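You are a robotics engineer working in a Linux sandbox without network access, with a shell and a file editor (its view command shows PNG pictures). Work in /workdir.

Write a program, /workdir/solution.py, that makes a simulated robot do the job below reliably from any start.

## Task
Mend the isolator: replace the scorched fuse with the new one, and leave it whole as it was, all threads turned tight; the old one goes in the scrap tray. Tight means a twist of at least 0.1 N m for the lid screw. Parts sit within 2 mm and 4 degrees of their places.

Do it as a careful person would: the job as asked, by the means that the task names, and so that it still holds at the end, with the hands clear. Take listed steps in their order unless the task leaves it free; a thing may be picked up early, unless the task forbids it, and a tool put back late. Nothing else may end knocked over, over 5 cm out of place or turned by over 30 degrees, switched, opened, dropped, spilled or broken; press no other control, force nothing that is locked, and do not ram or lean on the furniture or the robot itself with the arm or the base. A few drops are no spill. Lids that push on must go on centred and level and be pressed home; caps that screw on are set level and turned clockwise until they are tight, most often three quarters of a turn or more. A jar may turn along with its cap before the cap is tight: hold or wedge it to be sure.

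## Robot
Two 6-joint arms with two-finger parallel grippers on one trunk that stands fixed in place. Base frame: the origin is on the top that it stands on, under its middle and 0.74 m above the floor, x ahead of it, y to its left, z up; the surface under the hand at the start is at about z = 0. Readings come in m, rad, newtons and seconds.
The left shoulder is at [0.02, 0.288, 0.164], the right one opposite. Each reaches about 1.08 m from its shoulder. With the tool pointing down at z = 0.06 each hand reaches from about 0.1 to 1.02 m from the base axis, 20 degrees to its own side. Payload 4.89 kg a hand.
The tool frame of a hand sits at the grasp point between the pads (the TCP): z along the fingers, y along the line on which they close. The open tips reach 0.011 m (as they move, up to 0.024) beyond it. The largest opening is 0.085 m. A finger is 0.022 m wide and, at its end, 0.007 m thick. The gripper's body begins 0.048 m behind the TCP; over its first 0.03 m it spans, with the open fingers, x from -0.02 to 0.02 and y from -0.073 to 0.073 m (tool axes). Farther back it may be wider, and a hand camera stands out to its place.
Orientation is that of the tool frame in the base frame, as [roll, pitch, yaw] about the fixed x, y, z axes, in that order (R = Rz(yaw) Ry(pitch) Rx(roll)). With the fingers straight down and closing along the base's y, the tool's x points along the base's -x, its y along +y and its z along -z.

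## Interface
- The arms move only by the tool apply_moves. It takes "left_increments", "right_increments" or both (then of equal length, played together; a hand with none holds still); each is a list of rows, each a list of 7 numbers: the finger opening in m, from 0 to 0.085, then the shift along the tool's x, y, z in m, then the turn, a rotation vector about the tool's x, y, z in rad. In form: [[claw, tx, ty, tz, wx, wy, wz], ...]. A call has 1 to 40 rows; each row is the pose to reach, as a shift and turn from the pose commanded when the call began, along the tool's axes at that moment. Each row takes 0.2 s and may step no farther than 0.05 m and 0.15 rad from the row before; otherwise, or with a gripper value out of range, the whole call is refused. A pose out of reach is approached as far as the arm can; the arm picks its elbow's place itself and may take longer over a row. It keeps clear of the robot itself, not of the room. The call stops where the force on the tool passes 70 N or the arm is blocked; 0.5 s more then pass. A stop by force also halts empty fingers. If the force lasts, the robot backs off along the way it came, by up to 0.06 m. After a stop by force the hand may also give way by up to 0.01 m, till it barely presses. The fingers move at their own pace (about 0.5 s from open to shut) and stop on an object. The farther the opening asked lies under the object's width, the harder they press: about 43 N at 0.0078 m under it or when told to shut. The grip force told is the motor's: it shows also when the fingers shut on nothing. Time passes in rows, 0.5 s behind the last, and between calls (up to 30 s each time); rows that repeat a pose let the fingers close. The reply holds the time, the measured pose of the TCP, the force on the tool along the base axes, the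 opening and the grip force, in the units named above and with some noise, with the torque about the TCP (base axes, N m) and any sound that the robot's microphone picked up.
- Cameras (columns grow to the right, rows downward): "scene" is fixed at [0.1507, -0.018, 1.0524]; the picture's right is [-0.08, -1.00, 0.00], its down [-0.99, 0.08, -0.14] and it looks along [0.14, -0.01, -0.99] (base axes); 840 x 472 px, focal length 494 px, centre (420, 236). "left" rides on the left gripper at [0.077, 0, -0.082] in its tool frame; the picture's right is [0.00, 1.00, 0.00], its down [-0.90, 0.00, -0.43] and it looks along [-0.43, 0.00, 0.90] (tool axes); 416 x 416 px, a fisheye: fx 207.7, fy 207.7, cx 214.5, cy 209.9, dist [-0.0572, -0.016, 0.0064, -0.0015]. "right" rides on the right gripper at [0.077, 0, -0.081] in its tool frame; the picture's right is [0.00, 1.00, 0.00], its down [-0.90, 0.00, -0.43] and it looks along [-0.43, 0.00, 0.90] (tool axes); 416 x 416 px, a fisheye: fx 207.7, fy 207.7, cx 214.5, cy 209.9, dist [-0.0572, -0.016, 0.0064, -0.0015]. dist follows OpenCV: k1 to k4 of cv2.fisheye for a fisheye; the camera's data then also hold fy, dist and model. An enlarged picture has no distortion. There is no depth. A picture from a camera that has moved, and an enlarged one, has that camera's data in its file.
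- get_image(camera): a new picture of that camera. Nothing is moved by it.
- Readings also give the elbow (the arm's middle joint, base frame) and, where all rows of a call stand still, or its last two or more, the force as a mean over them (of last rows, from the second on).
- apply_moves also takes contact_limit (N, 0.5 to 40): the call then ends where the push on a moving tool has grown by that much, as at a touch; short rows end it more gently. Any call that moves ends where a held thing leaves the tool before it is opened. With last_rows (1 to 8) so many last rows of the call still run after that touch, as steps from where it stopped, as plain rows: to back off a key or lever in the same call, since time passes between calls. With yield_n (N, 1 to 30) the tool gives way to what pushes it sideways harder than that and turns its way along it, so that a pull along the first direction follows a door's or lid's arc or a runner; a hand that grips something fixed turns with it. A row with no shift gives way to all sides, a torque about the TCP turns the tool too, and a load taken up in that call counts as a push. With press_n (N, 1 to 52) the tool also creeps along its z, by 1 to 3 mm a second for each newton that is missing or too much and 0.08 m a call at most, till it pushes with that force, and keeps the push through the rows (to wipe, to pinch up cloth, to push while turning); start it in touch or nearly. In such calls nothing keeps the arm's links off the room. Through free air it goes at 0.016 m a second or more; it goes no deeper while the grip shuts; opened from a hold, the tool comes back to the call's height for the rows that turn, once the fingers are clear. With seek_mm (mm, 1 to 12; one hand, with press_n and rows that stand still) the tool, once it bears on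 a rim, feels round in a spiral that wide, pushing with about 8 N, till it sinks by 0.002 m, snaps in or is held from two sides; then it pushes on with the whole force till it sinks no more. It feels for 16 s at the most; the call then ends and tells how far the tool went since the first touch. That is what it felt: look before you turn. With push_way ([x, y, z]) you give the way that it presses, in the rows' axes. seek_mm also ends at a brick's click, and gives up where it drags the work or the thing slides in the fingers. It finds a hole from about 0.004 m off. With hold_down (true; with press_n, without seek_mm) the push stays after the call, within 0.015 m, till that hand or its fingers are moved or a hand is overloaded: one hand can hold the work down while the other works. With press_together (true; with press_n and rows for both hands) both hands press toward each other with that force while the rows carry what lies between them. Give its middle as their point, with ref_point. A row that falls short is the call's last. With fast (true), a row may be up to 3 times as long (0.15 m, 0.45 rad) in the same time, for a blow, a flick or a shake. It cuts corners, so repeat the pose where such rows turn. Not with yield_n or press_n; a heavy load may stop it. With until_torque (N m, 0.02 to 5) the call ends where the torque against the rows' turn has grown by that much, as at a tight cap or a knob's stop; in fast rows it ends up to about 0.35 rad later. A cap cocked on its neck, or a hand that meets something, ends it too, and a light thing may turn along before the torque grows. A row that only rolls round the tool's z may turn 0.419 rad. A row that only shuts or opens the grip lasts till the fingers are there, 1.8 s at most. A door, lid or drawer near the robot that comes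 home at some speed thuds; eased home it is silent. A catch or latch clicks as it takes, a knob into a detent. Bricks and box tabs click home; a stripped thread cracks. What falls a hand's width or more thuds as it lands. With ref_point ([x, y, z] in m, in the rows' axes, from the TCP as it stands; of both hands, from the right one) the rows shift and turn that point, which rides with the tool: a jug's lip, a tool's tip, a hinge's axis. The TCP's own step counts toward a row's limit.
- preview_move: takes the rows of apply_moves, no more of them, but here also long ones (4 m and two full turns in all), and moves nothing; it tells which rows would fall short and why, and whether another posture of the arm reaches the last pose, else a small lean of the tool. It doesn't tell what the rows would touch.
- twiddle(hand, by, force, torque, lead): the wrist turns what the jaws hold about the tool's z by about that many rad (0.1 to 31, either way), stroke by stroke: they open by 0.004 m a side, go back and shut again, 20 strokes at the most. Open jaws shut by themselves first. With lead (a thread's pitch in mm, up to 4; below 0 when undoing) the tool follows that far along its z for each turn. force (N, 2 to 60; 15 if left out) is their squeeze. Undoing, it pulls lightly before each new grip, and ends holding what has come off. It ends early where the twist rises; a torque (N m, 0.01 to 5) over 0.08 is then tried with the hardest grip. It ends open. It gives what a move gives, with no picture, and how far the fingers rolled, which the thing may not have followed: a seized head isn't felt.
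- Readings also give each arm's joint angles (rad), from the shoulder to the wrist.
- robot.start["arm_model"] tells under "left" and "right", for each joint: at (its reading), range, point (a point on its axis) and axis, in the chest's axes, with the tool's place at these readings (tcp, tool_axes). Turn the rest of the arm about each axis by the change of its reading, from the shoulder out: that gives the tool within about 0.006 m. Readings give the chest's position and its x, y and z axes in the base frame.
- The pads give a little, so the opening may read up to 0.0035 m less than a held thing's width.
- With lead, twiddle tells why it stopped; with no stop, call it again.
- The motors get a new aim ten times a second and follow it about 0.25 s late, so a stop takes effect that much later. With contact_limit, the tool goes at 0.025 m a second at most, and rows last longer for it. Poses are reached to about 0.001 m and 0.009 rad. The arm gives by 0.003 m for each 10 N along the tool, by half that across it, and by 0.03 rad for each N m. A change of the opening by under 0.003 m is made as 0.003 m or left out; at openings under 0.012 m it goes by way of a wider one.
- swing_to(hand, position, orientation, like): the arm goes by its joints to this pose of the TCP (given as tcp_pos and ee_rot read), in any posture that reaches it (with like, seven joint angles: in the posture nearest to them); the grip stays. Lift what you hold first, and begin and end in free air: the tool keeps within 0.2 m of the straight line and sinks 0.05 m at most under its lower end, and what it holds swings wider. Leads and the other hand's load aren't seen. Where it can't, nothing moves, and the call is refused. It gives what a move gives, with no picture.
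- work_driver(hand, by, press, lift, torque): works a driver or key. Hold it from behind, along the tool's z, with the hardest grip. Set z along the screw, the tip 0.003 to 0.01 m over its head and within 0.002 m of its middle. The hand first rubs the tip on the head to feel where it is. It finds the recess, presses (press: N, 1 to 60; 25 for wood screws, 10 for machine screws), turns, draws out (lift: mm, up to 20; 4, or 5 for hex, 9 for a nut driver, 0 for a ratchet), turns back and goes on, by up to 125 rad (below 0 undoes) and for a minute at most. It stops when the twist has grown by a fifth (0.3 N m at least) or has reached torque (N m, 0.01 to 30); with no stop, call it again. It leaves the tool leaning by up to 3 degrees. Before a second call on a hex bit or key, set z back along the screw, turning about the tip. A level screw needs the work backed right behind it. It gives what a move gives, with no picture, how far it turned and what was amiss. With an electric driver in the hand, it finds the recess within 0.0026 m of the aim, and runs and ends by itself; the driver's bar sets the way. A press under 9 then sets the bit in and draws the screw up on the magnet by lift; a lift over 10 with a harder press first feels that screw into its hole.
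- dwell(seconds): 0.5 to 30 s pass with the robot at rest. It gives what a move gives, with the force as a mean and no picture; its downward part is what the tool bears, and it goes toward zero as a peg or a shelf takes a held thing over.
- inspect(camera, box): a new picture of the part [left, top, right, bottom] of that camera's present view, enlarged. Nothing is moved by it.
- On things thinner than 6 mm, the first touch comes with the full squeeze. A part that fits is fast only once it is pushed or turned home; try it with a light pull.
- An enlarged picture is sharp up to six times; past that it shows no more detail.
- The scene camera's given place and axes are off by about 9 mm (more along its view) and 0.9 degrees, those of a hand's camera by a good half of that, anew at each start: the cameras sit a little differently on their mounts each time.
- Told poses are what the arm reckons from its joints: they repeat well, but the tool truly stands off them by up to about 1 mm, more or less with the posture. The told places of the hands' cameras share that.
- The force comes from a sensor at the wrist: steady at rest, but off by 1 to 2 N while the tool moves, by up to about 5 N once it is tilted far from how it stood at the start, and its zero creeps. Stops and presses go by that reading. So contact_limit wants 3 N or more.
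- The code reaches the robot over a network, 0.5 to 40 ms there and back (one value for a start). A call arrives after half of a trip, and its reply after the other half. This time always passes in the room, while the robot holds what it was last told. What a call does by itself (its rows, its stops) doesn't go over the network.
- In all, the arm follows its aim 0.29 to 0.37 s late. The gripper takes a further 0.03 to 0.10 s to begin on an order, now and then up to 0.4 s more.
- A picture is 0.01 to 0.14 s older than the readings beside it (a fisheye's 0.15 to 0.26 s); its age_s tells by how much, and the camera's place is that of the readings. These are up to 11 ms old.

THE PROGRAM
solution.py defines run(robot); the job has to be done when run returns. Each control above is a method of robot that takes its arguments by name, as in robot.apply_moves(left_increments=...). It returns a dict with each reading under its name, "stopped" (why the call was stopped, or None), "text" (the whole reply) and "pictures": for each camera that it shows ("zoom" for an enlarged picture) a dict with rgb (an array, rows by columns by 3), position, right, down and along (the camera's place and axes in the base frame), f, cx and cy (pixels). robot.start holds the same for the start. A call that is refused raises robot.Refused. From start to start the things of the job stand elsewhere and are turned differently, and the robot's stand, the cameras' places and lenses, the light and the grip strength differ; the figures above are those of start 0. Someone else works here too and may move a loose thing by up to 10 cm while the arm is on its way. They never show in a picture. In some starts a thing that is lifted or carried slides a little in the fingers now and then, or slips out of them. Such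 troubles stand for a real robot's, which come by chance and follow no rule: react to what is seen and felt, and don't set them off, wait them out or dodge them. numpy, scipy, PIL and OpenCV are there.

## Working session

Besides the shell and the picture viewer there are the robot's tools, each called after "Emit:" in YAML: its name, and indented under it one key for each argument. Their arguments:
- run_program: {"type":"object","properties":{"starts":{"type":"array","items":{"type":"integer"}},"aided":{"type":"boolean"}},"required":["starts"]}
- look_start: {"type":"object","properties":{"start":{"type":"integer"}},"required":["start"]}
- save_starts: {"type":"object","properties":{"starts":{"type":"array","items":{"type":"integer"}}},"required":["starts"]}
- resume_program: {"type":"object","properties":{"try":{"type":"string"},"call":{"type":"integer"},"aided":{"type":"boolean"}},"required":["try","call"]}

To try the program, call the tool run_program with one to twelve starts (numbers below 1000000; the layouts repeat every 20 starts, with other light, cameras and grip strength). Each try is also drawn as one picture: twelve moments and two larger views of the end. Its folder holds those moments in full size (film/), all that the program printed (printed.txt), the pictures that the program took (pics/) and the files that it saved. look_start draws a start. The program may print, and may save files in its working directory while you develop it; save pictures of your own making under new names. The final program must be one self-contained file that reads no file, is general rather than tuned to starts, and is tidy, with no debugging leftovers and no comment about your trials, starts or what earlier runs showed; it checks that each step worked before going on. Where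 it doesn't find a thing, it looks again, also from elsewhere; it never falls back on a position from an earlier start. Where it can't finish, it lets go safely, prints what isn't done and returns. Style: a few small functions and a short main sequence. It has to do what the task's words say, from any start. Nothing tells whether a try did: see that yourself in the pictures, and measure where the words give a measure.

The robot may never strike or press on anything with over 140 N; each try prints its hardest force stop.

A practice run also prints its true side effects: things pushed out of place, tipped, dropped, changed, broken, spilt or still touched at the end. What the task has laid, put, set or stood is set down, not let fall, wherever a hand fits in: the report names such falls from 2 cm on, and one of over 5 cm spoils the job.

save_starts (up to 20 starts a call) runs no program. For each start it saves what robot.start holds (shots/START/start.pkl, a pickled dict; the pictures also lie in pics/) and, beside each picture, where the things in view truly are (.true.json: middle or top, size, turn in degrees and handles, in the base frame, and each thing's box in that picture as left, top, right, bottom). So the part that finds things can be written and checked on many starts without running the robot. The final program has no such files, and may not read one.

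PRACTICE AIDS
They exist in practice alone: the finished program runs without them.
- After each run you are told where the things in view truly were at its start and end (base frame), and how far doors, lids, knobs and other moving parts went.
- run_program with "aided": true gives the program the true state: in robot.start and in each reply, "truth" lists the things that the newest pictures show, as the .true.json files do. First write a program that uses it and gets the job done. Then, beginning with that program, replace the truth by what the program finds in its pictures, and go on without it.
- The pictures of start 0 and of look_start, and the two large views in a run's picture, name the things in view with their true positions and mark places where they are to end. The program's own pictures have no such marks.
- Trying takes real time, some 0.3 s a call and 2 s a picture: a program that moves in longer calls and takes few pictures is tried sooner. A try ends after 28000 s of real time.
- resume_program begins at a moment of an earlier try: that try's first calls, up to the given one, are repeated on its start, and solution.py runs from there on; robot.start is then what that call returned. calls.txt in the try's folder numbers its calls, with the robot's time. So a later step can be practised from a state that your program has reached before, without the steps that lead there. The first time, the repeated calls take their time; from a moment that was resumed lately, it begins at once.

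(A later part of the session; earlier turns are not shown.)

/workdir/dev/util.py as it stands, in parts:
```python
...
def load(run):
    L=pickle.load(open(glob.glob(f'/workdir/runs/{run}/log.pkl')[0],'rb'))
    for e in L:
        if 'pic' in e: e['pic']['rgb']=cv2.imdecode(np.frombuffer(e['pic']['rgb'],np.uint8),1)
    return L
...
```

```bash
cd /workdir/dev; cat src/a_geom.py src/b0_parts.py src/d_arm.py
```

```text
"""Mend the isolator: swap its scorched fuse for the new one and close it up again."""
from collections import namedtuple
from functools import cached_property

import cv2
import numpy as np
from numpy.linalg import inv, norm
from scipy.optimize import least_squares
from scipy.spatial import ConvexHull
from scipy.spatial.transform import Rotation

UP = np.array([0., 0., 1.])


class Failed(Exception):
    """A step that could not be done."""


# ---------------------------------------------------------------- poses (4 x 4 matrices)

def at(x=0., y=0., z=0., yaw=0.):
    return spin(0, 0, yaw, (x, y, z))


def spin(wx, wy, wz, shift=(0, 0, 0)):
    pose = np.eye(4)
    pose[:3, :3], pose[:3, 3] = Rotation.from_rotvec([wx, wy, wz]).as_matrix(), shift
    return pose


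def down(x, y, z, yaw=0., lean=0.):
    """Fingers down; the camera looks along yaw, and a negative lean lowers it."""
    return at(x, y, z, yaw) @ spin(0, np.pi + lean, 0)


def raised(pose, height):
    return at(z=height) @ pose


def carry(pose, points):
    return np.asarray(points, float) @ pose[:3, :3].T + pose[:3, 3]


def rotvec(pose):
    return Rotation.from_matrix(pose[:3, :3]).as_rotvec()


def heading(pose):
    """Yaw of a level part or of a tool that leans about its closing axis."""
    return np.arctan2(-pose[0, 1], pose[1, 1])


def wrap(angle):
    return (angle + np.pi) % (2 * np.pi) - np.pi


def apart(a, b):
    return norm(a[:2, 3] - b[:2, 3])


# ---------------------------------------------------------------- the things of the job

def both(half, middle=0.):
    return middle - half, middle + half


def cuboid(x, y, z):
    return np.array([(a, b, c) for a in x for b in y for c in z], float)


def post(radius, z, x=0., y=0.):
    return np.array([(x + radius * np.cos(a), y + radius * np.sin(a), c) for a in np.arange(24) * np.pi / 12 for c in z])


def roller(radius, x):
    return post(radius, x)[:, ::-1] + UP * 0.011


def rounded(half_x, half_y, z, radius):
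    ball = np.array([v for v in np.ndindex(3, 3, 3) if v != (1, 1, 1)]) - 1.
    core = cuboid(both(half_x - radius), both(half_y - radius), (z[0] + radius, z[1] - radius))
    points = (core[:, None] + radius * ball / norm(ball, axis=1, keepdims=True)).reshape(-1, 3)
    return points[ConvexHull(points).vertices]


class Part:
    """A thing of the job, with its foot at the origin.

    patches: its shape, as coloured convex bodies, later ones in front
    marks, hues: the colours that it is known by when it stands, and when it has fallen
    topples: other attitudes that it can be in
    grips: poses of the tool; widths: between the fingers, along its x, along its y and from below
    home: its place in the isolator; lead: how deep it goes in; snaps: whether it needs a firm push
    """

    def __init__(self, name, patches, period=np.pi, marks=None, hues=None, topples=(),
                 grips=(), widths=(), home=None, lead=0., snaps=False):
        self.name, self.patches, self.period = name, patches, period
        self.marks, self.hues = marks or patches, hues or patches
        self.grips, self.widths, self.home, self.lead, self.snaps = grips, widths, home, lead, snaps
        self.corners = np.vstack([points for _, points in patches])
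        low, high = self.corners.min(axis=0), self.corners.max(axis=0)
        self.middle, self.half = (low + high) / 2, (high - low) / 2
        self.attitudes = [np.eye(4)] + [self.resting(turn) for turn in topples]
        border = np.array([v for v in np.ndindex(5, 5) if {0, 4} & set(v)]) / 2 - 1
        heights = self.marks[0][1][:, 2]
        self.rise = np.ptp(heights) / 2
        self.ring = np.c_[border * (self.half[:2] + 0.006), np.full(len(border), heights.min() + self.rise)]
        self.spots, random = [], np.random.default_rng(0)
        for colour, points in self.marks:
            a, b = points[random.integers(len(points), size=(2, 24))]
            inside = a + (b - a) * random.random((24, 1))
            self.spots.append((colour, 0.85 * inside + 0.15 * points.mean(axis=0)))

    def resting(self, turn):
        """The turned part on the mat, with its middle over the origin."""
        return at(*-carry(turn, self.middle)[:2], -carry(turn, self.corners)[:, 2].min()) @ turn

    def width(self, grip):
        return self.widths[2 if grip[2, 2] > 0.35 else np.abs(grip[:2, 1]).argmax()]

    def opening(self, grip):
        return min(self.width(grip) + (0.028 if self is DRIVER else 0.014), 0.085)

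    def bounds(self, margin=0.):
        return cuboid(*(both(half + margin, middle) for half, middle in zip(self.half, self.middle)))


def pinches(x, z, yaw=0., leans=(0,)):
    """Grips from both sides, with the lowest corner of the fingertips at that height."""
    return [down(x, 0, z + 0.011 * abs(np.sin(lean)), yaw + turn, lean) @ at(z=-0.024) for turn in (0, np.pi) for lean in leans]


def fuse(name, patches, body, hues):
    marks = [('other', roller(0.011, (-0.029, -0.005))), ('other', roller(0.011, (0.005, 0.029))), *body]
    leans = 0, 0.3, -0.3, 0.55, -0.55, 0.8
    return Part(name, patches, marks=marks, hues=hues, grips=pinches(0, 0.0025, 0, leans) + pinches(0, -0.002, np.pi / 2, leans),
                widths=(0.057, 0.022), home=at(-0.03, 0, 0.0165), lead=0.012, snaps=True)


SLANTS = 0.8, -0.8, 1.05, -1.05, 1.45
LID = Part('lid', [('dark', cuboid(both(0.1), both(0.055), (0.006, 0.01))),
                   ('pale', cuboid(both(0.0427, -0.02), both(0.0112, 0.034), [0.01])),
                   ('yellow', cuboid(both(0.0502, -0.02), both(0.0112, -0.036), [0.01]))], 2 * np.pi,
           grips=pinches(-0.01, 0.011), widths=(0, 0.012), home=at(z=0.046), lead=0.014)
PLUG = Part('plug', [('orange', rounded(0.017, 0.024, (0.0273, 0.0317), 0.001)),
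                     ('orange', rounded(0.0111, 0.018, (0, 0.03), 0.0038)),
                     ('orange', rounded(0.008, 0.0197, (0.03, 0.054), 0.003))],
            topples=[spin(np.pi / 2, 0, 0), spin(0, np.pi / 2, 0)],
            grips=pinches(0, 0.034, np.pi / 2, (0, *SLANTS)) + pinches(0, 0.034, 0, SLANTS),
            widths=(0.016, 0.039), home=at(0.048, 0, 0.03), lead=0.025, snaps=True)
GUARD = Part('guard', [('yellow', cuboid(both(0.0435), both(half, side * middle), z)) for side in (1, -1) for half, middle, z in
                       ((0.009, 0.0287, (0, 0.0045)), (0.001, 0.0208, (0, 0.014)), (0.011, 0.0108, (0.0115, 0.014)))],
             marks=[('yellow', cuboid(both(0.0435), both(0.0377), (0, 0.0045)))],
             topples=[spin(0, 1.2, 0), spin(0, np.pi, 0)],
             grips=pinches(0, 0.0015) + pinches(0, 0.003, 0, (0.5, -0.5, 0.8))
             + [at(yaw=end) @ spin(0, np.pi, 0) @ down(0.02, 0, -0.003, 0, 1.05) @ at(z=-0.0145) for end in (0, np.pi)],
             widths=(0.087, 0.044, 0.075), home=at(-0.03, 0, 0.03), lead=0.012)
NEW_FUSE = fuse('new fuse', [('other', roller(0.0108, (0.005, 0.0286))), ('green', roller(0.0106, both(0.005))),
                             ('pale', roller(0.0108, (-0.0286, -0.005)))],
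                [('pale', roller(0.0105, (-0.014, -0.005))), ('pale', roller(0.0105, (0.005, 0.014)))],
                [('white', roller(0.0105, (-0.014, -0.005))), ('white', roller(0.0105, (0.005, 0.014))),
                 ('lime', roller(0.0105, both(0.005))), ('other', roller(0.0105, both(0.0286)))])
OLD_FUSE = fuse('scorched fuse', [('other', roller(0.0108, both(0.0286)))], [('other', roller(0.0105, both(0.006)))],
                [('brown', roller(0.0105, (-0.0286, -0.005))), ('brown', roller(0.0105, (0.005, 0.0286))),
                 ('black', roller(0.0105, both(0.005)))])
BOX = Part('isolator', [('other', cuboid(both(0.122), both(0.0624), (0, 0.006))),
                        ('other', cuboid(both(0.0995), both(0.0546), (0.006, 0.052)))], 2 * np.pi,
           marks=[('other', cuboid(both(0.0995), both(0.0546), (0, 0.052))),
                  ('dark', cuboid(both(0.012, 0.048), both(0.02), [0.035])),
                  ('orange', cuboid(both(0.007, -0.046), both(0.005, -0.067), [0.033])),
                  ('red', cuboid(both(0.006, 0.048), both(0.005, -0.067), [0.033]))])
TRAY = Part('scrap tray', [('red', rounded(0.065, 0.05, (0, 0.022), 0.003))])
BLOCK = Part('tool block', [('orange', cuboid(both(0.0525), both(0.035), (0, 0.07)))])
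DRIVER = Part('screwdriver', [('blue', rounded(0.021, 0.021, (0.113, 0.22), 0.006))],
              grips=[down(0, 0, 0.186, quarter * np.pi / 2, -lean) @ at(z=-0.008)
                     for quarter in range(4) for lean in (0.26, 0.45, 0.6, 0.75)],
              widths=(0.042, 0.042), home=at(z=0.006))
DOCK = Part('screwdriver in its block', BLOCK.patches + [('blue', carry(DRIVER.home, DRIVER.patches[0][1]))])
SCREW_X = 0.088
BIT = [('black', post(0.0032, (0.014, 0.06))), ('black', np.vstack([post(0.0025, (0.005, 0.015)), [0, 0, 0]]))]


# ---------------------------------------------------------------- arms

WRIST = (0, 0, -0.242)
Shape = namedtuple('Shape', 'swing roll balls leeway')


def arm_shape(side, pose):
    """Swing angle, wrist roll, link spheres and the joints' leeway (as a length) at a tool pose; None if out of reach."""
    base, z = np.array([0.06, -0.42 * side, 0.164]), pose[:3, 2]
    wrist = carry(pose, WRIST)
    dx, dy, _ = wrist - base
    if np.hypot(dx, dy) < 0.14:
        return None
    swing = np.arctan2(dy, dx) - side * np.arcsin(0.134 / np.hypot(dx, dy))
    out = np.array([np.cos(swing), np.sin(swing), 0])
    inward = side * np.cross(UP, out)
    link = -side * np.cross(inward, z)
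    link /= max(norm(link), 1e-6)
    knuckle = wrist - 0.1 * link
    fore = knuckle - 0.127 * inward
    reach, rise = (fore - base) @ out, (fore - base)[2]
    span = np.hypot(reach, rise)
    if not 0.14 < span < 0.8:
        return None
    pitch = np.arctan2(rise, reach) + np.arccos((0.425 ** 2 + span ** 2 - 0.392 ** 2) / (0.85 * span))
    elbow = base + 0.425 * (np.cos(pitch) * out + np.sin(pitch) * UP)
    centres = np.vstack([base, np.linspace(base, elbow, 7) + 0.145 * inward, np.linspace(elbow, fore, 7), knuckle, wrist])
    roll = np.arctan2(pose[:3, 0] @ np.cross(z, link), -pose[:3, 0] @ link)
    leeway = min(0.2 * (3.05 - abs(roll)), np.hypot(dx, dy) - 0.16, span - 0.16, 0.8 - span)
    return Shape(swing, roll, np.c_[centres, np.full(len(centres), 0.065)], leeway)


GRIPPER = np.array([[0, 0.035, -0.06, 0.033], [0, -0.035, -0.06, 0.033], [0, 0, -0.11, 0.047],
                    [0, 0, -0.175, 0.05], [0.08, 0, -0.095, 0.032]])
POST = (at(-0.025, 0, 0.5), np.array([0.095, 0.04, 0.5]))


def box_distance(points, pose, half):
    outside = np.abs(carry(inv(pose), points)) - half
    return norm(np.maximum(outside, 0), axis=1) + np.minimum(outside.max(axis=1), 0)


class Hand:
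    """One arm with its gripper and camera."""

    def __init__(self, robot, name):
        self.robot, self.name = robot, name
        self.side = 1 if name == 'right' else -1
        self.claw = 0.085
        self.mount = np.eye(4)
        self.load, self.hold, self.bias, self.heard = None, np.eye(4), np.eye(4), ''
        self.read(robot.start)
        self.lens = robot.start['pictures'][name]
        self.camera = inv(self.pose) @ camera_pose(self.lens)

    def read(self, reply):
        self.pose = np.eye(4)
        self.pose[:3, :3] = Rotation.from_euler('xyz', reply[self.name + '_ee_rot']).as_matrix()
        self.pose[:3, 3] = reply[self.name + '_tcp_pos']
        self.force = np.array(reply[self.name + '_ft_force'])
        self.moment = np.array(reply[self.name + '_moment'])
        self.gap = reply[self.name + '_finger_gap']
        self.stopped = reply['stopped']
        self.heard += ' '.join(line for line in reply['text'].splitlines() if 'heard' in line)

    @property
    def held(self):
        """The pose of the load."""
        return self.pose @ self.hold

    @property
    def slipped(self):
        return self.load and self.gap < self.load.width(inv(self.hold)) - 0.006

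    def extras(self):
        """Spheres for the fingers and the load, in the tool's frame."""
        balls = [[0, sign * (self.gap / 2 + 0.005), z, 0.013] for sign in (1, -1) for z in (0.011, -0.015)]
        if self.load:
            points = np.vstack([self.load.ring, self.load.bounds(), [0, 0, 0]])
            balls += list(np.c_[carry(self.hold, points), np.zeros(len(points))])
        return np.array(balls)

    def rows(self, poses):
        steps = [inv(self.pose) @ pose for pose in poses]
        return {self.name + '_increments': [[self.claw, *map(float, s[:3, 3]), *map(float, rotvec(s))] for s in steps]}

    def play(self, poses, **options):
        """Run through the poses, one row each; False if the call was stopped."""
        while poses:
            poses = [pose for pair in zip([self.pose] + poses, poses) for pose in line(*pair, 0.047)]
            self.read(self.robot.apply_moves(**self.rows(poses[:20]), **options))
            poses = poses[20:]
            if self.slipped or 'left the tool' in str(self.stopped):
                raise Failed('something slipped out of the fingers')
            if self.stopped:
                return False
        return True

    def slide(self, goal, step=0.04, rest=0, **options):
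        return self.play(line(self.pose, goal, step) + [goal] * rest, **options)

    def touch(self, goal, force, step=0.002):
        """Go slowly toward the goal; True if something is met on the way."""
        return not self.slide(goal, step, rest=1, contact_limit=force)

    def dwell(self, seconds):
        self.read(self.robot.dwell(seconds=seconds))

    def jaws(self, opening):
        self.claw = opening
        self.play([self.pose] * 3)

    def press(self, force, goal=None, rows=6, **options):
        """Push the load straight down with that force; gives the height that it has then."""
        way = [float(v) for v in -self.pose[2, :3]]
        self.play([self.pose if goal is None else goal] * rows, press_n=force, push_way=way, **options)
        return self.held[2, 3]

    def settle(self, goal, point=(0, 0, 0), within=0.0003):
        """Go to the goal and correct until a point that rides with the tool is in place."""
        for _ in range(4):
            self.slide(goal, rest=1)
            if norm(carry(goal, point) - carry(self.pose, point)) < within:
                break

    def wide(self):
        return Picture(self.robot.get_image(camera=self.name)['pictures'][self.name], self.pose, self.gap, self.mount)

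    def zoom(self, points):
        """An enlarged picture that takes in the points."""
        pixels = project(self.lens, carry(inv(self.pose @ self.camera @ self.mount), points))
        half, centre = np.clip(np.ptp(pixels, axis=0).max() / 2, 33, 120), len(self.lens['rgb']) / 2
        middle = np.clip((pixels.min(axis=0) + pixels.max(axis=0)) / 2, half, 2 * centre - 1 - half)
        while norm(np.abs(middle - centre) + half) > 1.08 * centre:
            middle += 0.05 * (centre - middle)
        reply = self.robot.inspect(camera=self.name, box=[int(v) for v in (*(middle - half), *(middle + half))])
        return Picture(reply['pictures']['zoom'], self.pose, self.gap, self.mount)

    def load_picture(self):
        """A picture of the load, and the tool's pose as the camera has it at this short range."""
        picture = self.zoom(carry(self.held, self.load.bounds(0.008)))
        LOG[-1].update(kind='gauge', part=self.load.name, guess=self.pose @ self.bias @ self.hold) #DEV
        return picture, self.pose @ self.bias

    def note_look(self):
        """Note how the load looks right after it was gripped, while its hold is known."""
        part, (picture, tool) = self.load, self.load_picture()
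        seen = fit(picture, part.patches, lambda n: tool @ at(*n) @ self.hold, np.full(3, 0.001))
        print('   bias', part.name, (inv(self.pose) @ seen @ inv(self.hold))[:3, 3] * 1e3, round(agreement(picture, part.patches, seen), 2)) #DEV
        if agreement(picture, part.patches, seen) > 0.55:
            self.bias = inv(self.pose) @ seen @ inv(self.hold)

    def gauge(self):
        """Look whether the load has slid or swivelled between the pads, and if so, measure how it sits now."""
        part, (picture, tool) = self.load, self.load_picture()
        pads, kept = tool @ at(z=0.008), tool @ self.hold

        def slid(pose, x, z, turn):
            return pads @ spin(0, turn, 0, (x, 0, z)) @ inv(pads) @ pose

        def fitted(start, slack):
            return fit(picture, part.patches, lambda n: slid(start, *n), np.array(slack))
        steps = np.arange(-6, 7)
        grid = np.array([slid(kept, 0.0015 * x, 0.002 * z, 0.03 * turn) for x in steps for z in steps for turn in steps])
        sunk = [fitted(raised(kept, -drop), (0.0001, 0.002, 0.002)) for drop in (0, 0.004, 0.008, 0.012)]
        poses = [kept, *sunk, fitted(grid[sharpest(picture, part, grid)], (0.001, 0.001, 0.01))]
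        scores = np.array([agreement(picture, part.patches, pose) for pose in poses]) - [0, 0.1, 0.12, 0.12, 0.15, 0.35]
        p = poses[scores.argmax()]; print('   gauge', part.name, scores.round(2), np.r_[(inv(tool) @ p - self.hold)[[0, 2], 3] * 1e3, np.degrees(rotvec(inv(kept) @ p)[:2].sum())].round(1)) #DEV
        self.hold = inv(tool) @ poses[scores.argmax()]


def line(start, goal, step=0.04):
    shift, turn = goal[:3, 3] - start[:3, 3], rotvec(inv(start) @ goal)
    count = int(max(norm(shift) / step, norm(turn) / 0.13)) + 1
    return [at(*shift * k) @ start @ spin(*turn * k) for k in np.arange(1, count + 1) / count]


def sweep(side, start, goal, bulge):
    """Rows from start to goal that take the wrist straight (bulge None) or round the arm's base, without winding it up."""
    base = np.array([0.06, -0.42 * side])
    ends = [complex(*(carry(pose, WRIST)[:2] - base)) for pose in (start, goal)]
    yaw = sum(arm_shape(side, goal)[:2]) - sum(arm_shape(side, start)[:2])
    yaw += wrap(heading(goal) - heading(start) - yaw)
    rest = rotvec(inv(at(yaw=yaw) @ start) @ goal)
    count = int(max((1.3 * abs(ends[1] - ends[0]) + 2 * (bulge or 0)) / 0.045, (abs(yaw) + norm(rest)) / 0.125)) + 1
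    poses = []
    for k in np.arange(1, count + 1) / count:
        point = ends[0] + (ends[1] - ends[0]) * k
        if bulge is not None:
            point = ends[0] * (ends[1] / ends[0]) ** k
            point *= 1 + bulge * np.sin(np.pi * k) / abs(point)
        pose = at(z=(goal[2, 3] - start[2, 3]) * k, yaw=yaw * k) @ start @ spin(*rest * k)
        poses.append(at(*(base + [point.real, point.imag] - carry(pose, WRIST)[:2])) @ pose)
    return poses
```

```bash
cd /workdir/dev; cat src/e_bench.py src/g_driver.py; cat t_common.py t_res.py; grep -h -A1 'hold touch' ../runs/04[13]*/printed.txt 2>/dev/null | head -60; ls ..
```

```text
# ---------------------------------------------------------------- the bench and the ways across it

Way = namedtuple('Way', 'cost room rows')
HIGH = 0.37
LEAFLET_LEAN = (0.4, 0, 0)
REST = {'right': down(0.37, -0.3, HIGH), 'left': down(0.38, 0.47, HIGH)}


class Bench:
    """The two hands and what is known of the things before them."""

    def __init__(self, robot):
        self.right, self.left = Hand(robot, 'right'), Hand(robot, 'left')
        self.where, self.fitted, self.fallen = {}, {PLUG, LID, GUARD, OLD_FUSE}, None
        self.free = self.from_tall = np.ones(GRID.shape[:2], np.float32)

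    def on_map(self, image, points, outside=0.):
        return sample(image, (points[..., 1::-1] - GRID[0, 0, 1::-1]) / 0.005, outside)

    def survey(self):
        """Look over the whole mat; notes its free part and where the tall leaflet stands."""
        pictures = []
        for y in sorted((-0.45, -0.15, 0.15), reverse=bool(self.right.pose[1, 3] > -0.15)):
            self.travel(self.right, down(0.37, y, HIGH))
            pictures.append(self.right.wide())
        taken = np.uint8(np.max([picture.likeness('green', GRID, 0) for picture in pictures], axis=0) < 0.5)
        small, large = (cv2.getStructuringElement(cv2.MORPH_ELLIPSE, (size, size)) for size in (33, 49))
        tall = cv2.dilate(cv2.erode(taken, small), large) * taken * (GRID[..., 0] > 0.37)
        self.free, self.from_tall = (0.005 * cv2.distanceTransform(np.uint8(1 - m), cv2.DIST_L2, 5) for m in (taken, tall))
        return pictures

    def clearance(self, hand, pose, ignore=(), moving=False):
        """The least distance of an arm from all else; on the move, its fingers and load count too."""
        shape = arm_shape(hand.side, pose)
        if shape is None:
            return -1.
        tool = np.vstack([GRIPPER, hand.extras()])
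        tool = np.c_[carry(pose, tool[:, :3]), tool[:, 3]]
        balls = np.vstack([tool if moving else tool[:len(GRIPPER)], shape.balls])
        centres, radii = balls[:, :3], balls[:, 3]
        from_leaflet = self.on_map(self.from_tall, centres - np.outer(centres[:, 2], LEAFLET_LEAN), 1.)
        gaps = [centres[:, 2], box_distance(centres, *POST), np.maximum(from_leaflet, centres[:, 2] - 0.27)]
        gaps += [box_distance(centres, place @ at(*part.middle), part.half)
                 for part, place in self.where.items() if part not in ignore and part is not hand.load]
        other = self.left if hand is self.right else self.right
        others = np.vstack([np.c_[carry(other.pose, GRIPPER[:, :3]), GRIPPER[:, 3]], arm_shape(other.side, other.pose).balls])
        return min((np.min(gaps, axis=0) - radii).min(), between(balls, others), between(tool, shape.balls[:5]) - 0.025, shape.leeway)

    def best_way(self, hand, start, goal):
        """The shortest way that leaves room."""
        best = Way(np.inf, -1, [])
        for rows in sorted(ways(hand.side, start, goal), key=len):
            if len(rows) < best.cost:
                rooms = np.array([self.clearance(hand, pose, moving=True) for pose in rows])
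                way = Way(len(rows) + (np.maximum(0.025 - rooms, 0) ** 2).sum() / 0.004 ** 2, rooms.min(), rows)
                best = min(best, way, key=lambda way: way.cost)
        return best

    def travel(self, hand, goal):
        """Go to the goal; where no direct way is free, by way of the hand's resting place."""
        way = self.best_way(hand, hand.pose, goal)
        for like in (hand.pose, goal, REST[hand.name]):
            if way.room < 0:
                via = at(*(REST[hand.name] - like)[:3, 3]) @ like
                there, on = self.best_way(hand, hand.pose, via), self.best_way(hand, via, goal)
                detour = Way(there.cost + on.cost, min(there.room, on.room), there.rows + on.rows)
                way = min(way, detour, key=lambda way: way.cost)
        if way.room < 0.005: print('!! tight', round(way.room, 3), goal[:3, 3]) #DEV
        if way.room < -0.02 or not hand.play(way.rows + [goal]):
            raise Failed('the way is blocked')
        if norm(hand.pose[:3, 3] - goal[:3, 3]) > 0.003:
            print('!! short', (hand.pose - goal)[:3, 3] * 1e3) #DEV
            hand.touch(goal, 10)
        if norm(hand.pose[:3, 3] - goal[:3, 3]) > 0.005:
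            raise Failed('the arm does not get there')

    def ranked(self, hand, options, ignore=()):
        """Of options (cost, the tool poses it needs, value), the values of those with room for the arm, best first."""
        rooms = np.array([min(self.clearance(hand, pose, ignore) for pose in poses) for _, poses, _ in options])
        order = np.argsort([cost for cost, _, _ in options] + 5. * (rooms < 0) - 40 * np.minimum(rooms, 0.03), kind='stable')
        if len(order) and rooms[order[0]] < 0.01: print('!! choose', rooms[order[0]].round(3), options[order[0]][1][0][:3, 3]) #DEV
        if not np.any(rooms > -0.008):
            raise Failed('there is no room for the arm')
        return [options[k][2] for k in order if rooms[k] > -0.008]

    def choose(self, hand, options, ignore=()):
        return self.ranked(hand, options, ignore)[0]


def ways(side, start, goal):
    """Lists of rows to the goal: up to some level, across and down."""
    for level in (0, 0.12, 0.17, 0.23, 0.3, HIGH, 0.45):
        over = [raised(pose, max(0, level - pose[2, 3])) for pose in (start, goal)]
        if all(arm_shape(side, pose) for pose in over) and not 0 < level <= min(start[2, 3], goal[2, 3]):
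            for bulge in (None, 0, 0.06, 0.15):
                yield line(start, over[0]) + sweep(side, *over, bulge) + line(over[1], goal)


def between(balls, others):
    return (norm(balls[:, None, :3] - others[:, :3], axis=2) - balls[:, 3:] - others[:, 3]).min()


# ---------------------------------------------------------------- the screwdriver

def set_way(bench, inward):
    """Push the driver's bar over with a left finger: its green end in to drive in, its red end to drive out."""
    right, left = bench.right, bench.left
    places = {facing: at(0.3, -0.1, 0.135, facing * np.pi / 2) for facing in (1, -1)}
    facing, shown = min(places.items(), key=lambda item: carry(item[1] @ inv(right.hold), WRIST)[:2].sum())
    bench.travel(right, shown @ inv(right.hold))
    right.gauge()
    right.slide(shown @ inv(right.hold))
    astride = down(0.3, -0.1, 0.232, -np.pi / 2, -1.0) @ at(z=-0.005)
    left.claw, left.heard = 0.085, ''
    bench.travel(left, astride @ at(z=-0.15))
    left.slide(astride @ at(z=-0.06))
    if not left.touch(astride, 5, 0.004):
        left.touch(at(x=facing * (0.023 if inward else -0.023)) @ astride, 9)
        st(left, 'bar') #DEV
        left.slide(astride)
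    left.slide(astride @ at(z=-0.15))
    bench.travel(left, REST['left'])


def find_tip(bench, part, point):
    """Feel and see where the bit's tip is, at a point on top of a part, and measure the part from the same place."""
    hand = bench.right

    def upright(pose):
        if part is BLOCK:
            return pose @ at(*point)
        return best_place(bench, [at(*carry(pose, point), yaw) for yaw in np.arange(12) * np.pi / 6])
    place = upright(visit(bench, part, lambda pose: raised(upright(pose), 0.03) @ inv(hand.hold)))
    hand.gauge()
    hand.slide(raised(place, 0.01) @ inv(hand.hold))
    if not hand.touch(raised(place, -0.01) @ inv(hand.hold), 3.5):
        raise Failed(f'the bit does not meet the {part.name}')
    print('   tip touch', (hand.held - place)[:3, 3] * 1e3) #DEV
    hand.hold = hand.hold @ at(z=place[2, 3] - hand.held[2, 3])
    hand.slide(raised(hand.pose, 0.006), rest=1)
    picture = hand.zoom(carry(hand.held, post(0.015, (0, 0.02))))
    picture.cover(carry(hand.held, post(0.006, (0.045, 0.1))))
    LOG[-1].update(kind='tip', guess=hand.held) #DEV
    seen = fit(picture, BIT, lambda n: hand.held @ at(z=0.19) @ spin(*n, 0) @ at(z=-0.19), np.array([0.02, 0.02]), 0.004)
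    print('   tip', (seen - hand.held)[:3, 3] * 1e3, round(agreement(picture, BIT, seen), 2)) #DEV
    hand.hold = inv(hand.pose) @ seen
    sight(bench, part)


def run_screw(hand, screw, inward):
    """Press the bit on a screw, which runs the motor; True once the screw is tight, or free."""
    hand.slide(raised(hand.pose, 0.007))
    hand.slide(raised(screw, 0.012) @ inv(hand.hold), rest=1)
    hand.touch(screw @ inv(hand.hold), 3.5)
    heights, done, hand.heard = [hand.held[2, 3] - screw[2, 3]], False, ''
    print('   touch', (hand.held - screw)[:3, 3] * 1e3) #DEV
    while not done and len(heights) < 14:
        engaged = heights[-1] < 0.0068 if inward else min(heights) < 0.0032
        if heights[-1] < -0.003 or (not engaged and len(heights) >= len(NUDGES)):
            break
        miss = (0, 0) if engaged else (screw - hand.held)[:2, 3] + NUDGES[len(heights)]
        hand.press(10, at(*miss) @ hand.pose, rows=3)
        heights.append(hand.held[2, 3] - screw[2, 3])
        print('   run', (hand.held - screw)[:3, 3] * 1e3, hand.force, hand.moment) #DEV
        if inward:
            done = heights[-1] < 0.0025 and 'click' in hand.heard
        else:
            done = len(heights) > 3 and min(0.0043, min(heights) + 0.002) < heights[-1] < heights[-3] + 0.0003
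    hand.slide(raised(hand.pose, 0.028 - heights[-1]), step=0.005)
    return done


def stow_driver(bench):
    hand = bench.right
    for _ in range(3):
        find_tip(bench, BLOCK, (-0.02, 0, 0.07))
        block = bench.where[BLOCK]
        hand.settle(raised(block, 0.076) @ inv(hand.hold), hand.hold[:3, 3], 0.0005)
        hand.touch(raised(block, 0.007) @ inv(hand.hold), 8, 0.0037)
        print('   stow', (hand.held - block)[:3, 3] * 1e3, hand.force) #DEV
        if hand.held[2, 3] < 0.011:
            bench.where[DRIVER] = block @ DRIVER.home
            return release(bench)
        hand.slide(raised(block, 0.1) @ inv(hand.hold), step=0.01)
    raise Failed('the screwdriver does not go into its block')


def work_screws(bench, inward):
    """Tighten or undo both lid screws; undone, they stay in the lid's holes."""
    take(bench, DRIVER)
    set_way(bench, inward)
    for end in (1, -1):
        for attempt in range(4):
            find_tip(bench, BOX, (end * 0.075, 0, 0.056))
            if run_screw(bench.right, at(*carry(bench.where[BOX], (end * SCREW_X, 0, 0.056)), heading(bench.right.held)), inward):
                break
            if attempt == 1:
                set_way(bench, inward)
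        else:
            raise Failed('a lid screw does not turn')
    stow_driver(bench)


import pickle, sys, traceback
np.set_printoptions(precision=4, suppress=True, linewidth=200)
LOG=[]; TRUTH={}; TAG=['']
class Spy:
    def __init__(s,robot): s.r=robot; s.start=robot.start; s.Refused=robot.Refused; s.note(robot.start); s.t=0; s.n=0
    def note(s,r):
        if r.get('truth'):
            for n in {t['name'] for t in r['truth']}: TRUTH[n]=[t for t in r['truth'] if t['name']==n]
            s.last=r['truth']
    def __getattr__(s,n):
        f=getattr(s.r,n)
        def g(**k):
            r=f(**k); s.n+=1; s.t=r.get('time',s.t)
            if n in('get_image','inspect'): s.note(r)
            extra=[l for l in r['text'].split('\n') if not l.startswith(('left_','right_','chest','time','left joints allow','right joints allow','hardest press','stops so far'))]
            if 'leant' in r['text'] or 'passed its limit' in r['text']: print('!! HIT',s.n,TAG[0])
            if n not in('get_image','inspect','preview_move') and extra: print(f'   [{s.n} t{s.t:.0f}]',' | '.join(e.replace('the force on the tool changed by as much as was asked','CONTACT').split('; the commanded pose')[0][:300] for e in extra))
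            return r
        return g
_init=Picture.__init__
def _pinit(s,data,hand_pose,gap,mount):
    _init(s,data,hand_pose,gap,mount)
    LOG.append(dict(tag=TAG[0],pic=dict(data,rgb=cv2.imencode('.png',data['rgb'])[1].tobytes()),pose=hand_pose.copy(),gap=gap,mount=mount.copy(),truth=getattr(SPY,'last',None)))
Picture.__init__=_pinit
def tag(t): TAG[0]=t
def tpose(n,z=0,k=0): t=TRUTH[n][k]; return at(*t['centre'][:2],z,np.radians(t['yaw']))
def tshow(*names):
    print('      T',[(t['name'][:12],t.get('centre'),t.get('yaw'),t.get('tilt'),t.get('now')) for t in SPY.last if any(n in t['name'] for n in names)])
def st(h,t=''): print(f'{t:12s} [{SPY.n} t{SPY.t:.0f}] {h.name[0]} p{h.pose[:3,3]} F{h.force} M{h.moment} gap {h.gap}')
_run=run
def run(robot):
    global SPY
    SPY=Spy(robot)
    import contextlib, io
    out=io.StringIO()
    with contextlib.redirect_stdout(out):
        try: main(SPY)
        except Exception: traceback.print_exc(file=sys.stdout)
    open('out.txt','w').write(out.getvalue()); pickle.dump(LOG,open('log.pkl','wb'))
    L=out.getvalue().split('\n'); print([l for l in L if l.startswith('==')][-1:], [l[3:60] for l in L if l.startswith('!!')][:5], L[-2][:200])
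def resumed(robot,claw=0.):
    robot.start=dict(robot.start); robot.start['pictures']={n:robot.get_image(camera=n)['pictures'][n] for n in('left','right')}
    b=Bench(robot); b.right.claw=claw; return b
def ortho_(m): 
    m=np.array(m,float); m[:3,:3]=Rotation.from_matrix(m[:3,:3]).as_matrix(); return m
__pycache__
dev
pics
runs
shots
solution.py
start0
```

```bash
cd /workdir/dev; cat pr.sh; for f in ../runs/04[13]*/out.txt; do grep -A1 'hold touch' $f | grep -v '^--' | paste - - | awk '{print substr($0,1,150)}' | sed "s|^|$(basename $(dirname $f)) |"; done | head -50; python3 - <<'E'
import json,glob
f=sorted(glob.glob('/workdir/shots/0/pics/*true.json')+glob.glob('/workdir/shots/0/*true.json'))
print(f)
for t in json.load(open(f[-1])):
    if 'lid' in t['name']: print(t)
E
```

```text
#!/bin/bash
f=/workdir/runs/$1/out.txt; [ -f $f ] || f=/workdir/runs/$1/printed.txt
sed -e 's/np.float64//g' -e 's/; the commanded pose now.*//' -e 's/stopped in row [0-9]* //' $f | grep -v 'hand): CONTACT$' | grep -v '^Traceback\|^  File\|^    [a-z~^]\|^  *[~^]\|^<run_path>\|^Mishap' | cut -c1-${2:-150}
041_start0 hold touch   [38 t73] l p[ 0.2218 -0.0243  0.0979] F[0.9 0.5 0.6] M[-0.08  0.07 -0.07] gap 0.0	    [ 0.5757 -0.4333  3.0919]
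041_start0 hold touch   [179 t311] l p[0.2205 0.0414 0.0778] F[ 0.2 -1.  -0.3] M[ 0.    0.01 -0.01] gap 0.0	    [0.7787 1.3072 2.992 ]
041_start10 hold touch   [38 t72] l p[ 0.224  -0.0512  0.0982] F[-0.4 -0.3  1.7] M[0.06 0.07 0.05] gap 0.0	    [ 0.0071 -0.4319  3.3919]
041_start11 hold touch   [38 t70] l p[ 0.2287 -0.0643  0.098 ] F[0.3 1.  4.7] M[ 0.19  0.09 -0.02] gap 0.0	    [-0.3965  0.0244  3.192 ]
041_start11 hold touch   [291 t489] l p[ 0.1962 -0.0077  0.0776] F[0.8 0.5 4.6] M[ 0.26  0.14 -0.05] gap 0.0	    [-0.0094  0.291   2.7919]
041_start13 hold touch   [39 t74] l p[ 0.1926 -0.0392  0.0979] F[ 0.7 -0.2  1.4] M[ 0.12  0.08 -0.01] gap 0.0	    [ 0.4518 -0.1105  3.0919]
041_start13 hold touch   [187 t310] l p[0.2008 0.0248 0.0775] F[ 0.  -0.3  0.2] M[0.08 0.05 0.01] gap 0.0	    [ 0.6642 -0.2631  2.6919]
041_start18 hold touch   [39 t72] l p[ 0.268  -0.0299  0.098 ] F[ 0.1 -0.8  0.2] M[ 0.07  0.04 -0.01] gap 0.0	    [ 0.3635 -0.0866  3.1919]
041_start2 hold touch   [36 t69] l p[ 0.2222 -0.0808  0.0976] F[-0.2  1.5  0.7] M[-0.19 -0.09  0.06] gap 0.0	    [0.4977 0.303  2.7919]
041_start2 hold touch   [216 t387] l p[ 0.2187 -0.0156  0.075 ] F[-0.6  0.9 -0.1] M[-0.16 -0.11  0.06] gap 0.0	    [-0.2034  0.279   0.192 ]
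041_start3 hold touch   [38 t72] l p[ 0.307  -0.0246  0.0972] F[-0.9  1.2  1. ] M[-0.18 -0.1   0.04] gap 0.0	    [0.1971 0.2437 2.3919]
041_start3 hold touch   [182 t311] l p[0.2954 0.0389 0.0755] F[-1.   1.9  0. ] M[-0.22 -0.12  0.05] gap 0.0	    [ 0.4308 -0.328   0.6919]
041_start4 hold touch   [38 t75] l p[ 0.1862 -0.1261  0.098 ] F[ 0.4 -0.7  0. ] M[ 0.02  0.05 -0.04] gap 0.0	    [0.2157 0.7068 3.192 ]
041_start4 hold touch   [188 t328] l p[ 0.2004 -0.0627  0.0759] F[0.1 0.7 0.3] M[-0.05  0.02 -0.02] gap 0.0	    [0.5643 0.3376 1.092 ]
041_start5 hold touch   [38 t71] l p[ 0.3348 -0.0579  0.0976] F[0.7 0.4 1.6] M[-0.02  0.11 -0.03] gap 0.0	    [0.0773 0.0027 2.792 ]
041_start6 hold touch   [39 t75] l p[ 0.169  -0.1052  0.0977] F[ 1.  -0.4  1.8] M[ 0.05  0.06 -0.07] gap 0.0	    [ 0.1354 -0.3155  2.8919]
043_start0 hold touch   [39 t75] l p[ 0.2215 -0.024   0.0978] F[0.7 0.3 0.3] M[-0.08  0.04 -0.05] gap 0.0	    [ 0.2615 -0.0771  2.9919]
043_start0 hold touch   [180 t311] l p[0.2203 0.0396 0.0779] F[ 0.2  0.3 -1. ] M[-0.16  0.01  0.03] gap 0.0	    [ 0.5824 -0.5094  3.092 ]
043_start10 hold touch   [39 t75] l p[ 0.2235 -0.0508  0.0981] F[-0.6  0.2  2.4] M[-0.02  0.01  0.05] gap 0.0	    [-0.1758 -0.0378  3.2919]
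043_start10 hold touch   [185 t319] l p[0.2024 0.0101 0.0762] F[-0.7  0.9  2.4] M[0.01 0.02 0.05] gap 0.0	    [ 0.1218 -0.0806  1.3919]
043_start11 hold touch   [39 t73] l p[ 0.2289 -0.064   0.0978] F[0.5 0.6 5. ] M[ 0.24  0.11 -0.03] gap 0.0	    [-0.0152  0.3033  2.9919]
043_start11 hold touch   [203 t327] l p[ 0.1964 -0.008   0.0781] F[0.4 0.3 4.8] M[ 0.3   0.11 -0.02] gap 0.0	    [0.3509 0.1614 3.2919]
043_start13 hold touch   [40 t76] l p[ 0.1913 -0.0394  0.0979] F[ 0.4 -1.1  1.4] M[ 0.19  0.07 -0.01] gap 0.0	    [ 0.373  -0.7756  3.0919]
043_start14 hold touch   [40 t76] l p[ 0.317  -0.0494  0.0976] F[-0.4 -2.7  0.9] M[ 0.26 -0.06  0.08] gap 0.0	    [-0.374  -0.5076  2.7919]
043_start17 hold touch   [40 t76] l p[ 0.1912 -0.0396  0.0976] F[ 1.  -0.5  2.2] M[ 0.16  0.09 -0.07] gap 0.0	    [ 0.1832 -0.4019  2.7919]
043_start17 hold touch   [192 t328] l p[0.2045 0.0247 0.0747] F[1.2 0.2 2.1] M[ 0.18  0.1  -0.08] gap 0.0	    [ 0.2377  0.3416 -0.1081]
043_start17 hold touch   [217 t369] l p[0.2042 0.0244 0.0751] F[ 1.1 -0.1  1.6] M[ 0.14  0.1  -0.08] gap 0.0	    [0.3171 0.2835 0.2919]
043_start19 hold touch   [40 t76] l p[ 0.2728 -0.0621  0.098 ] F[ 1.2 -0.2  1.7] M[ 0.1   0.15 -0.07] gap 0.0	    [0.0774 0.1963 3.1919]
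043_start19 hold touch   [185 t319] l p[ 0.2966 -0.0011  0.0759] F[ 0.4 -0.4  1.3] M[ 0.23  0.06 -0.02] gap 0.0	    [0.43   0.4492 1.0919]
043_start2 hold touch   [40 t74] l p[ 0.2216 -0.081   0.0976] F[-0.3  1.1  0.2] M[-0.18 -0.07  0.07] gap 0.0	    [-0.2426  0.0418  2.7919]
043_start2 hold touch   [186 t325] l p[ 0.2194 -0.0153  0.0748] F[-0.8  1.2 -0.2] M[-0.2  -0.14  0.09] gap 0.0	    [ 0.2907  0.4479 -0.008 ]
043_start4 hold touch   [42 t80] l p[ 0.1861 -0.1269  0.0981] F[ 0.7 -0.7  0.3] M[ 0.04  0.1  -0.06] gap 0.0	    [ 0.1267 -0.1     3.292 ]
043_start4 hold touch   [196 t337] l p[ 0.2004 -0.0627  0.0761] F[ 0.3 -0.7  0.5] M[ 0.13  0.05 -0.05] gap 0.0	    [ 0.4209 -0.0202  1.292 ]
043_start5 hold touch   [39 t72] l p[ 0.3338 -0.0572  0.0979] F[-0.1  0.   1. ] M[0.03 0.02 0.04] gap 0.0	    [-0.5231  0.2421  3.092 ]
043_start5 hold touch   [184 t305] l p[ 0.2976 -0.003   0.0753] F[ 0.1 -0.1  0.5] M[0.03 0.05 0.03] gap 0.0	    [-0.3211  0.6641  0.4919]
043_start6 hold touch   [40 t77] l p[ 0.169  -0.1044  0.0978] F[ 0.7 -0.1  1.7] M[0.01 0.06 0.  ] gap 0.0	    [-0.1689  0.0171  2.992 ]
043_start8 hold touch   [38 t77] l p[ 0.202  -0.1577  0.0979] F[-0.5  0.4  1.4] M[-0.06 -0.05  0.08] gap 0.0	    [-0.0086 -0.2948  3.0919]
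043_start8 hold touch   [185 t330] l p[ 0.26   -0.1267  0.0751] F[-0.2  2.   1.6] M[-0.16 -0.12  0.2 ] gap 0.0	    [0.2665 0.2411 0.2919]
['/workdir/shots/0/pics/000_left.true.json', '/workdir/shots/0/pics/000_right.true.json', '/workdir/shots/0/pics/000_scene.true.json']Traceback (most recent call last):
  File "<stdin>", line 5, in <module>
TypeError: string indices must be integers, not 'str'
```

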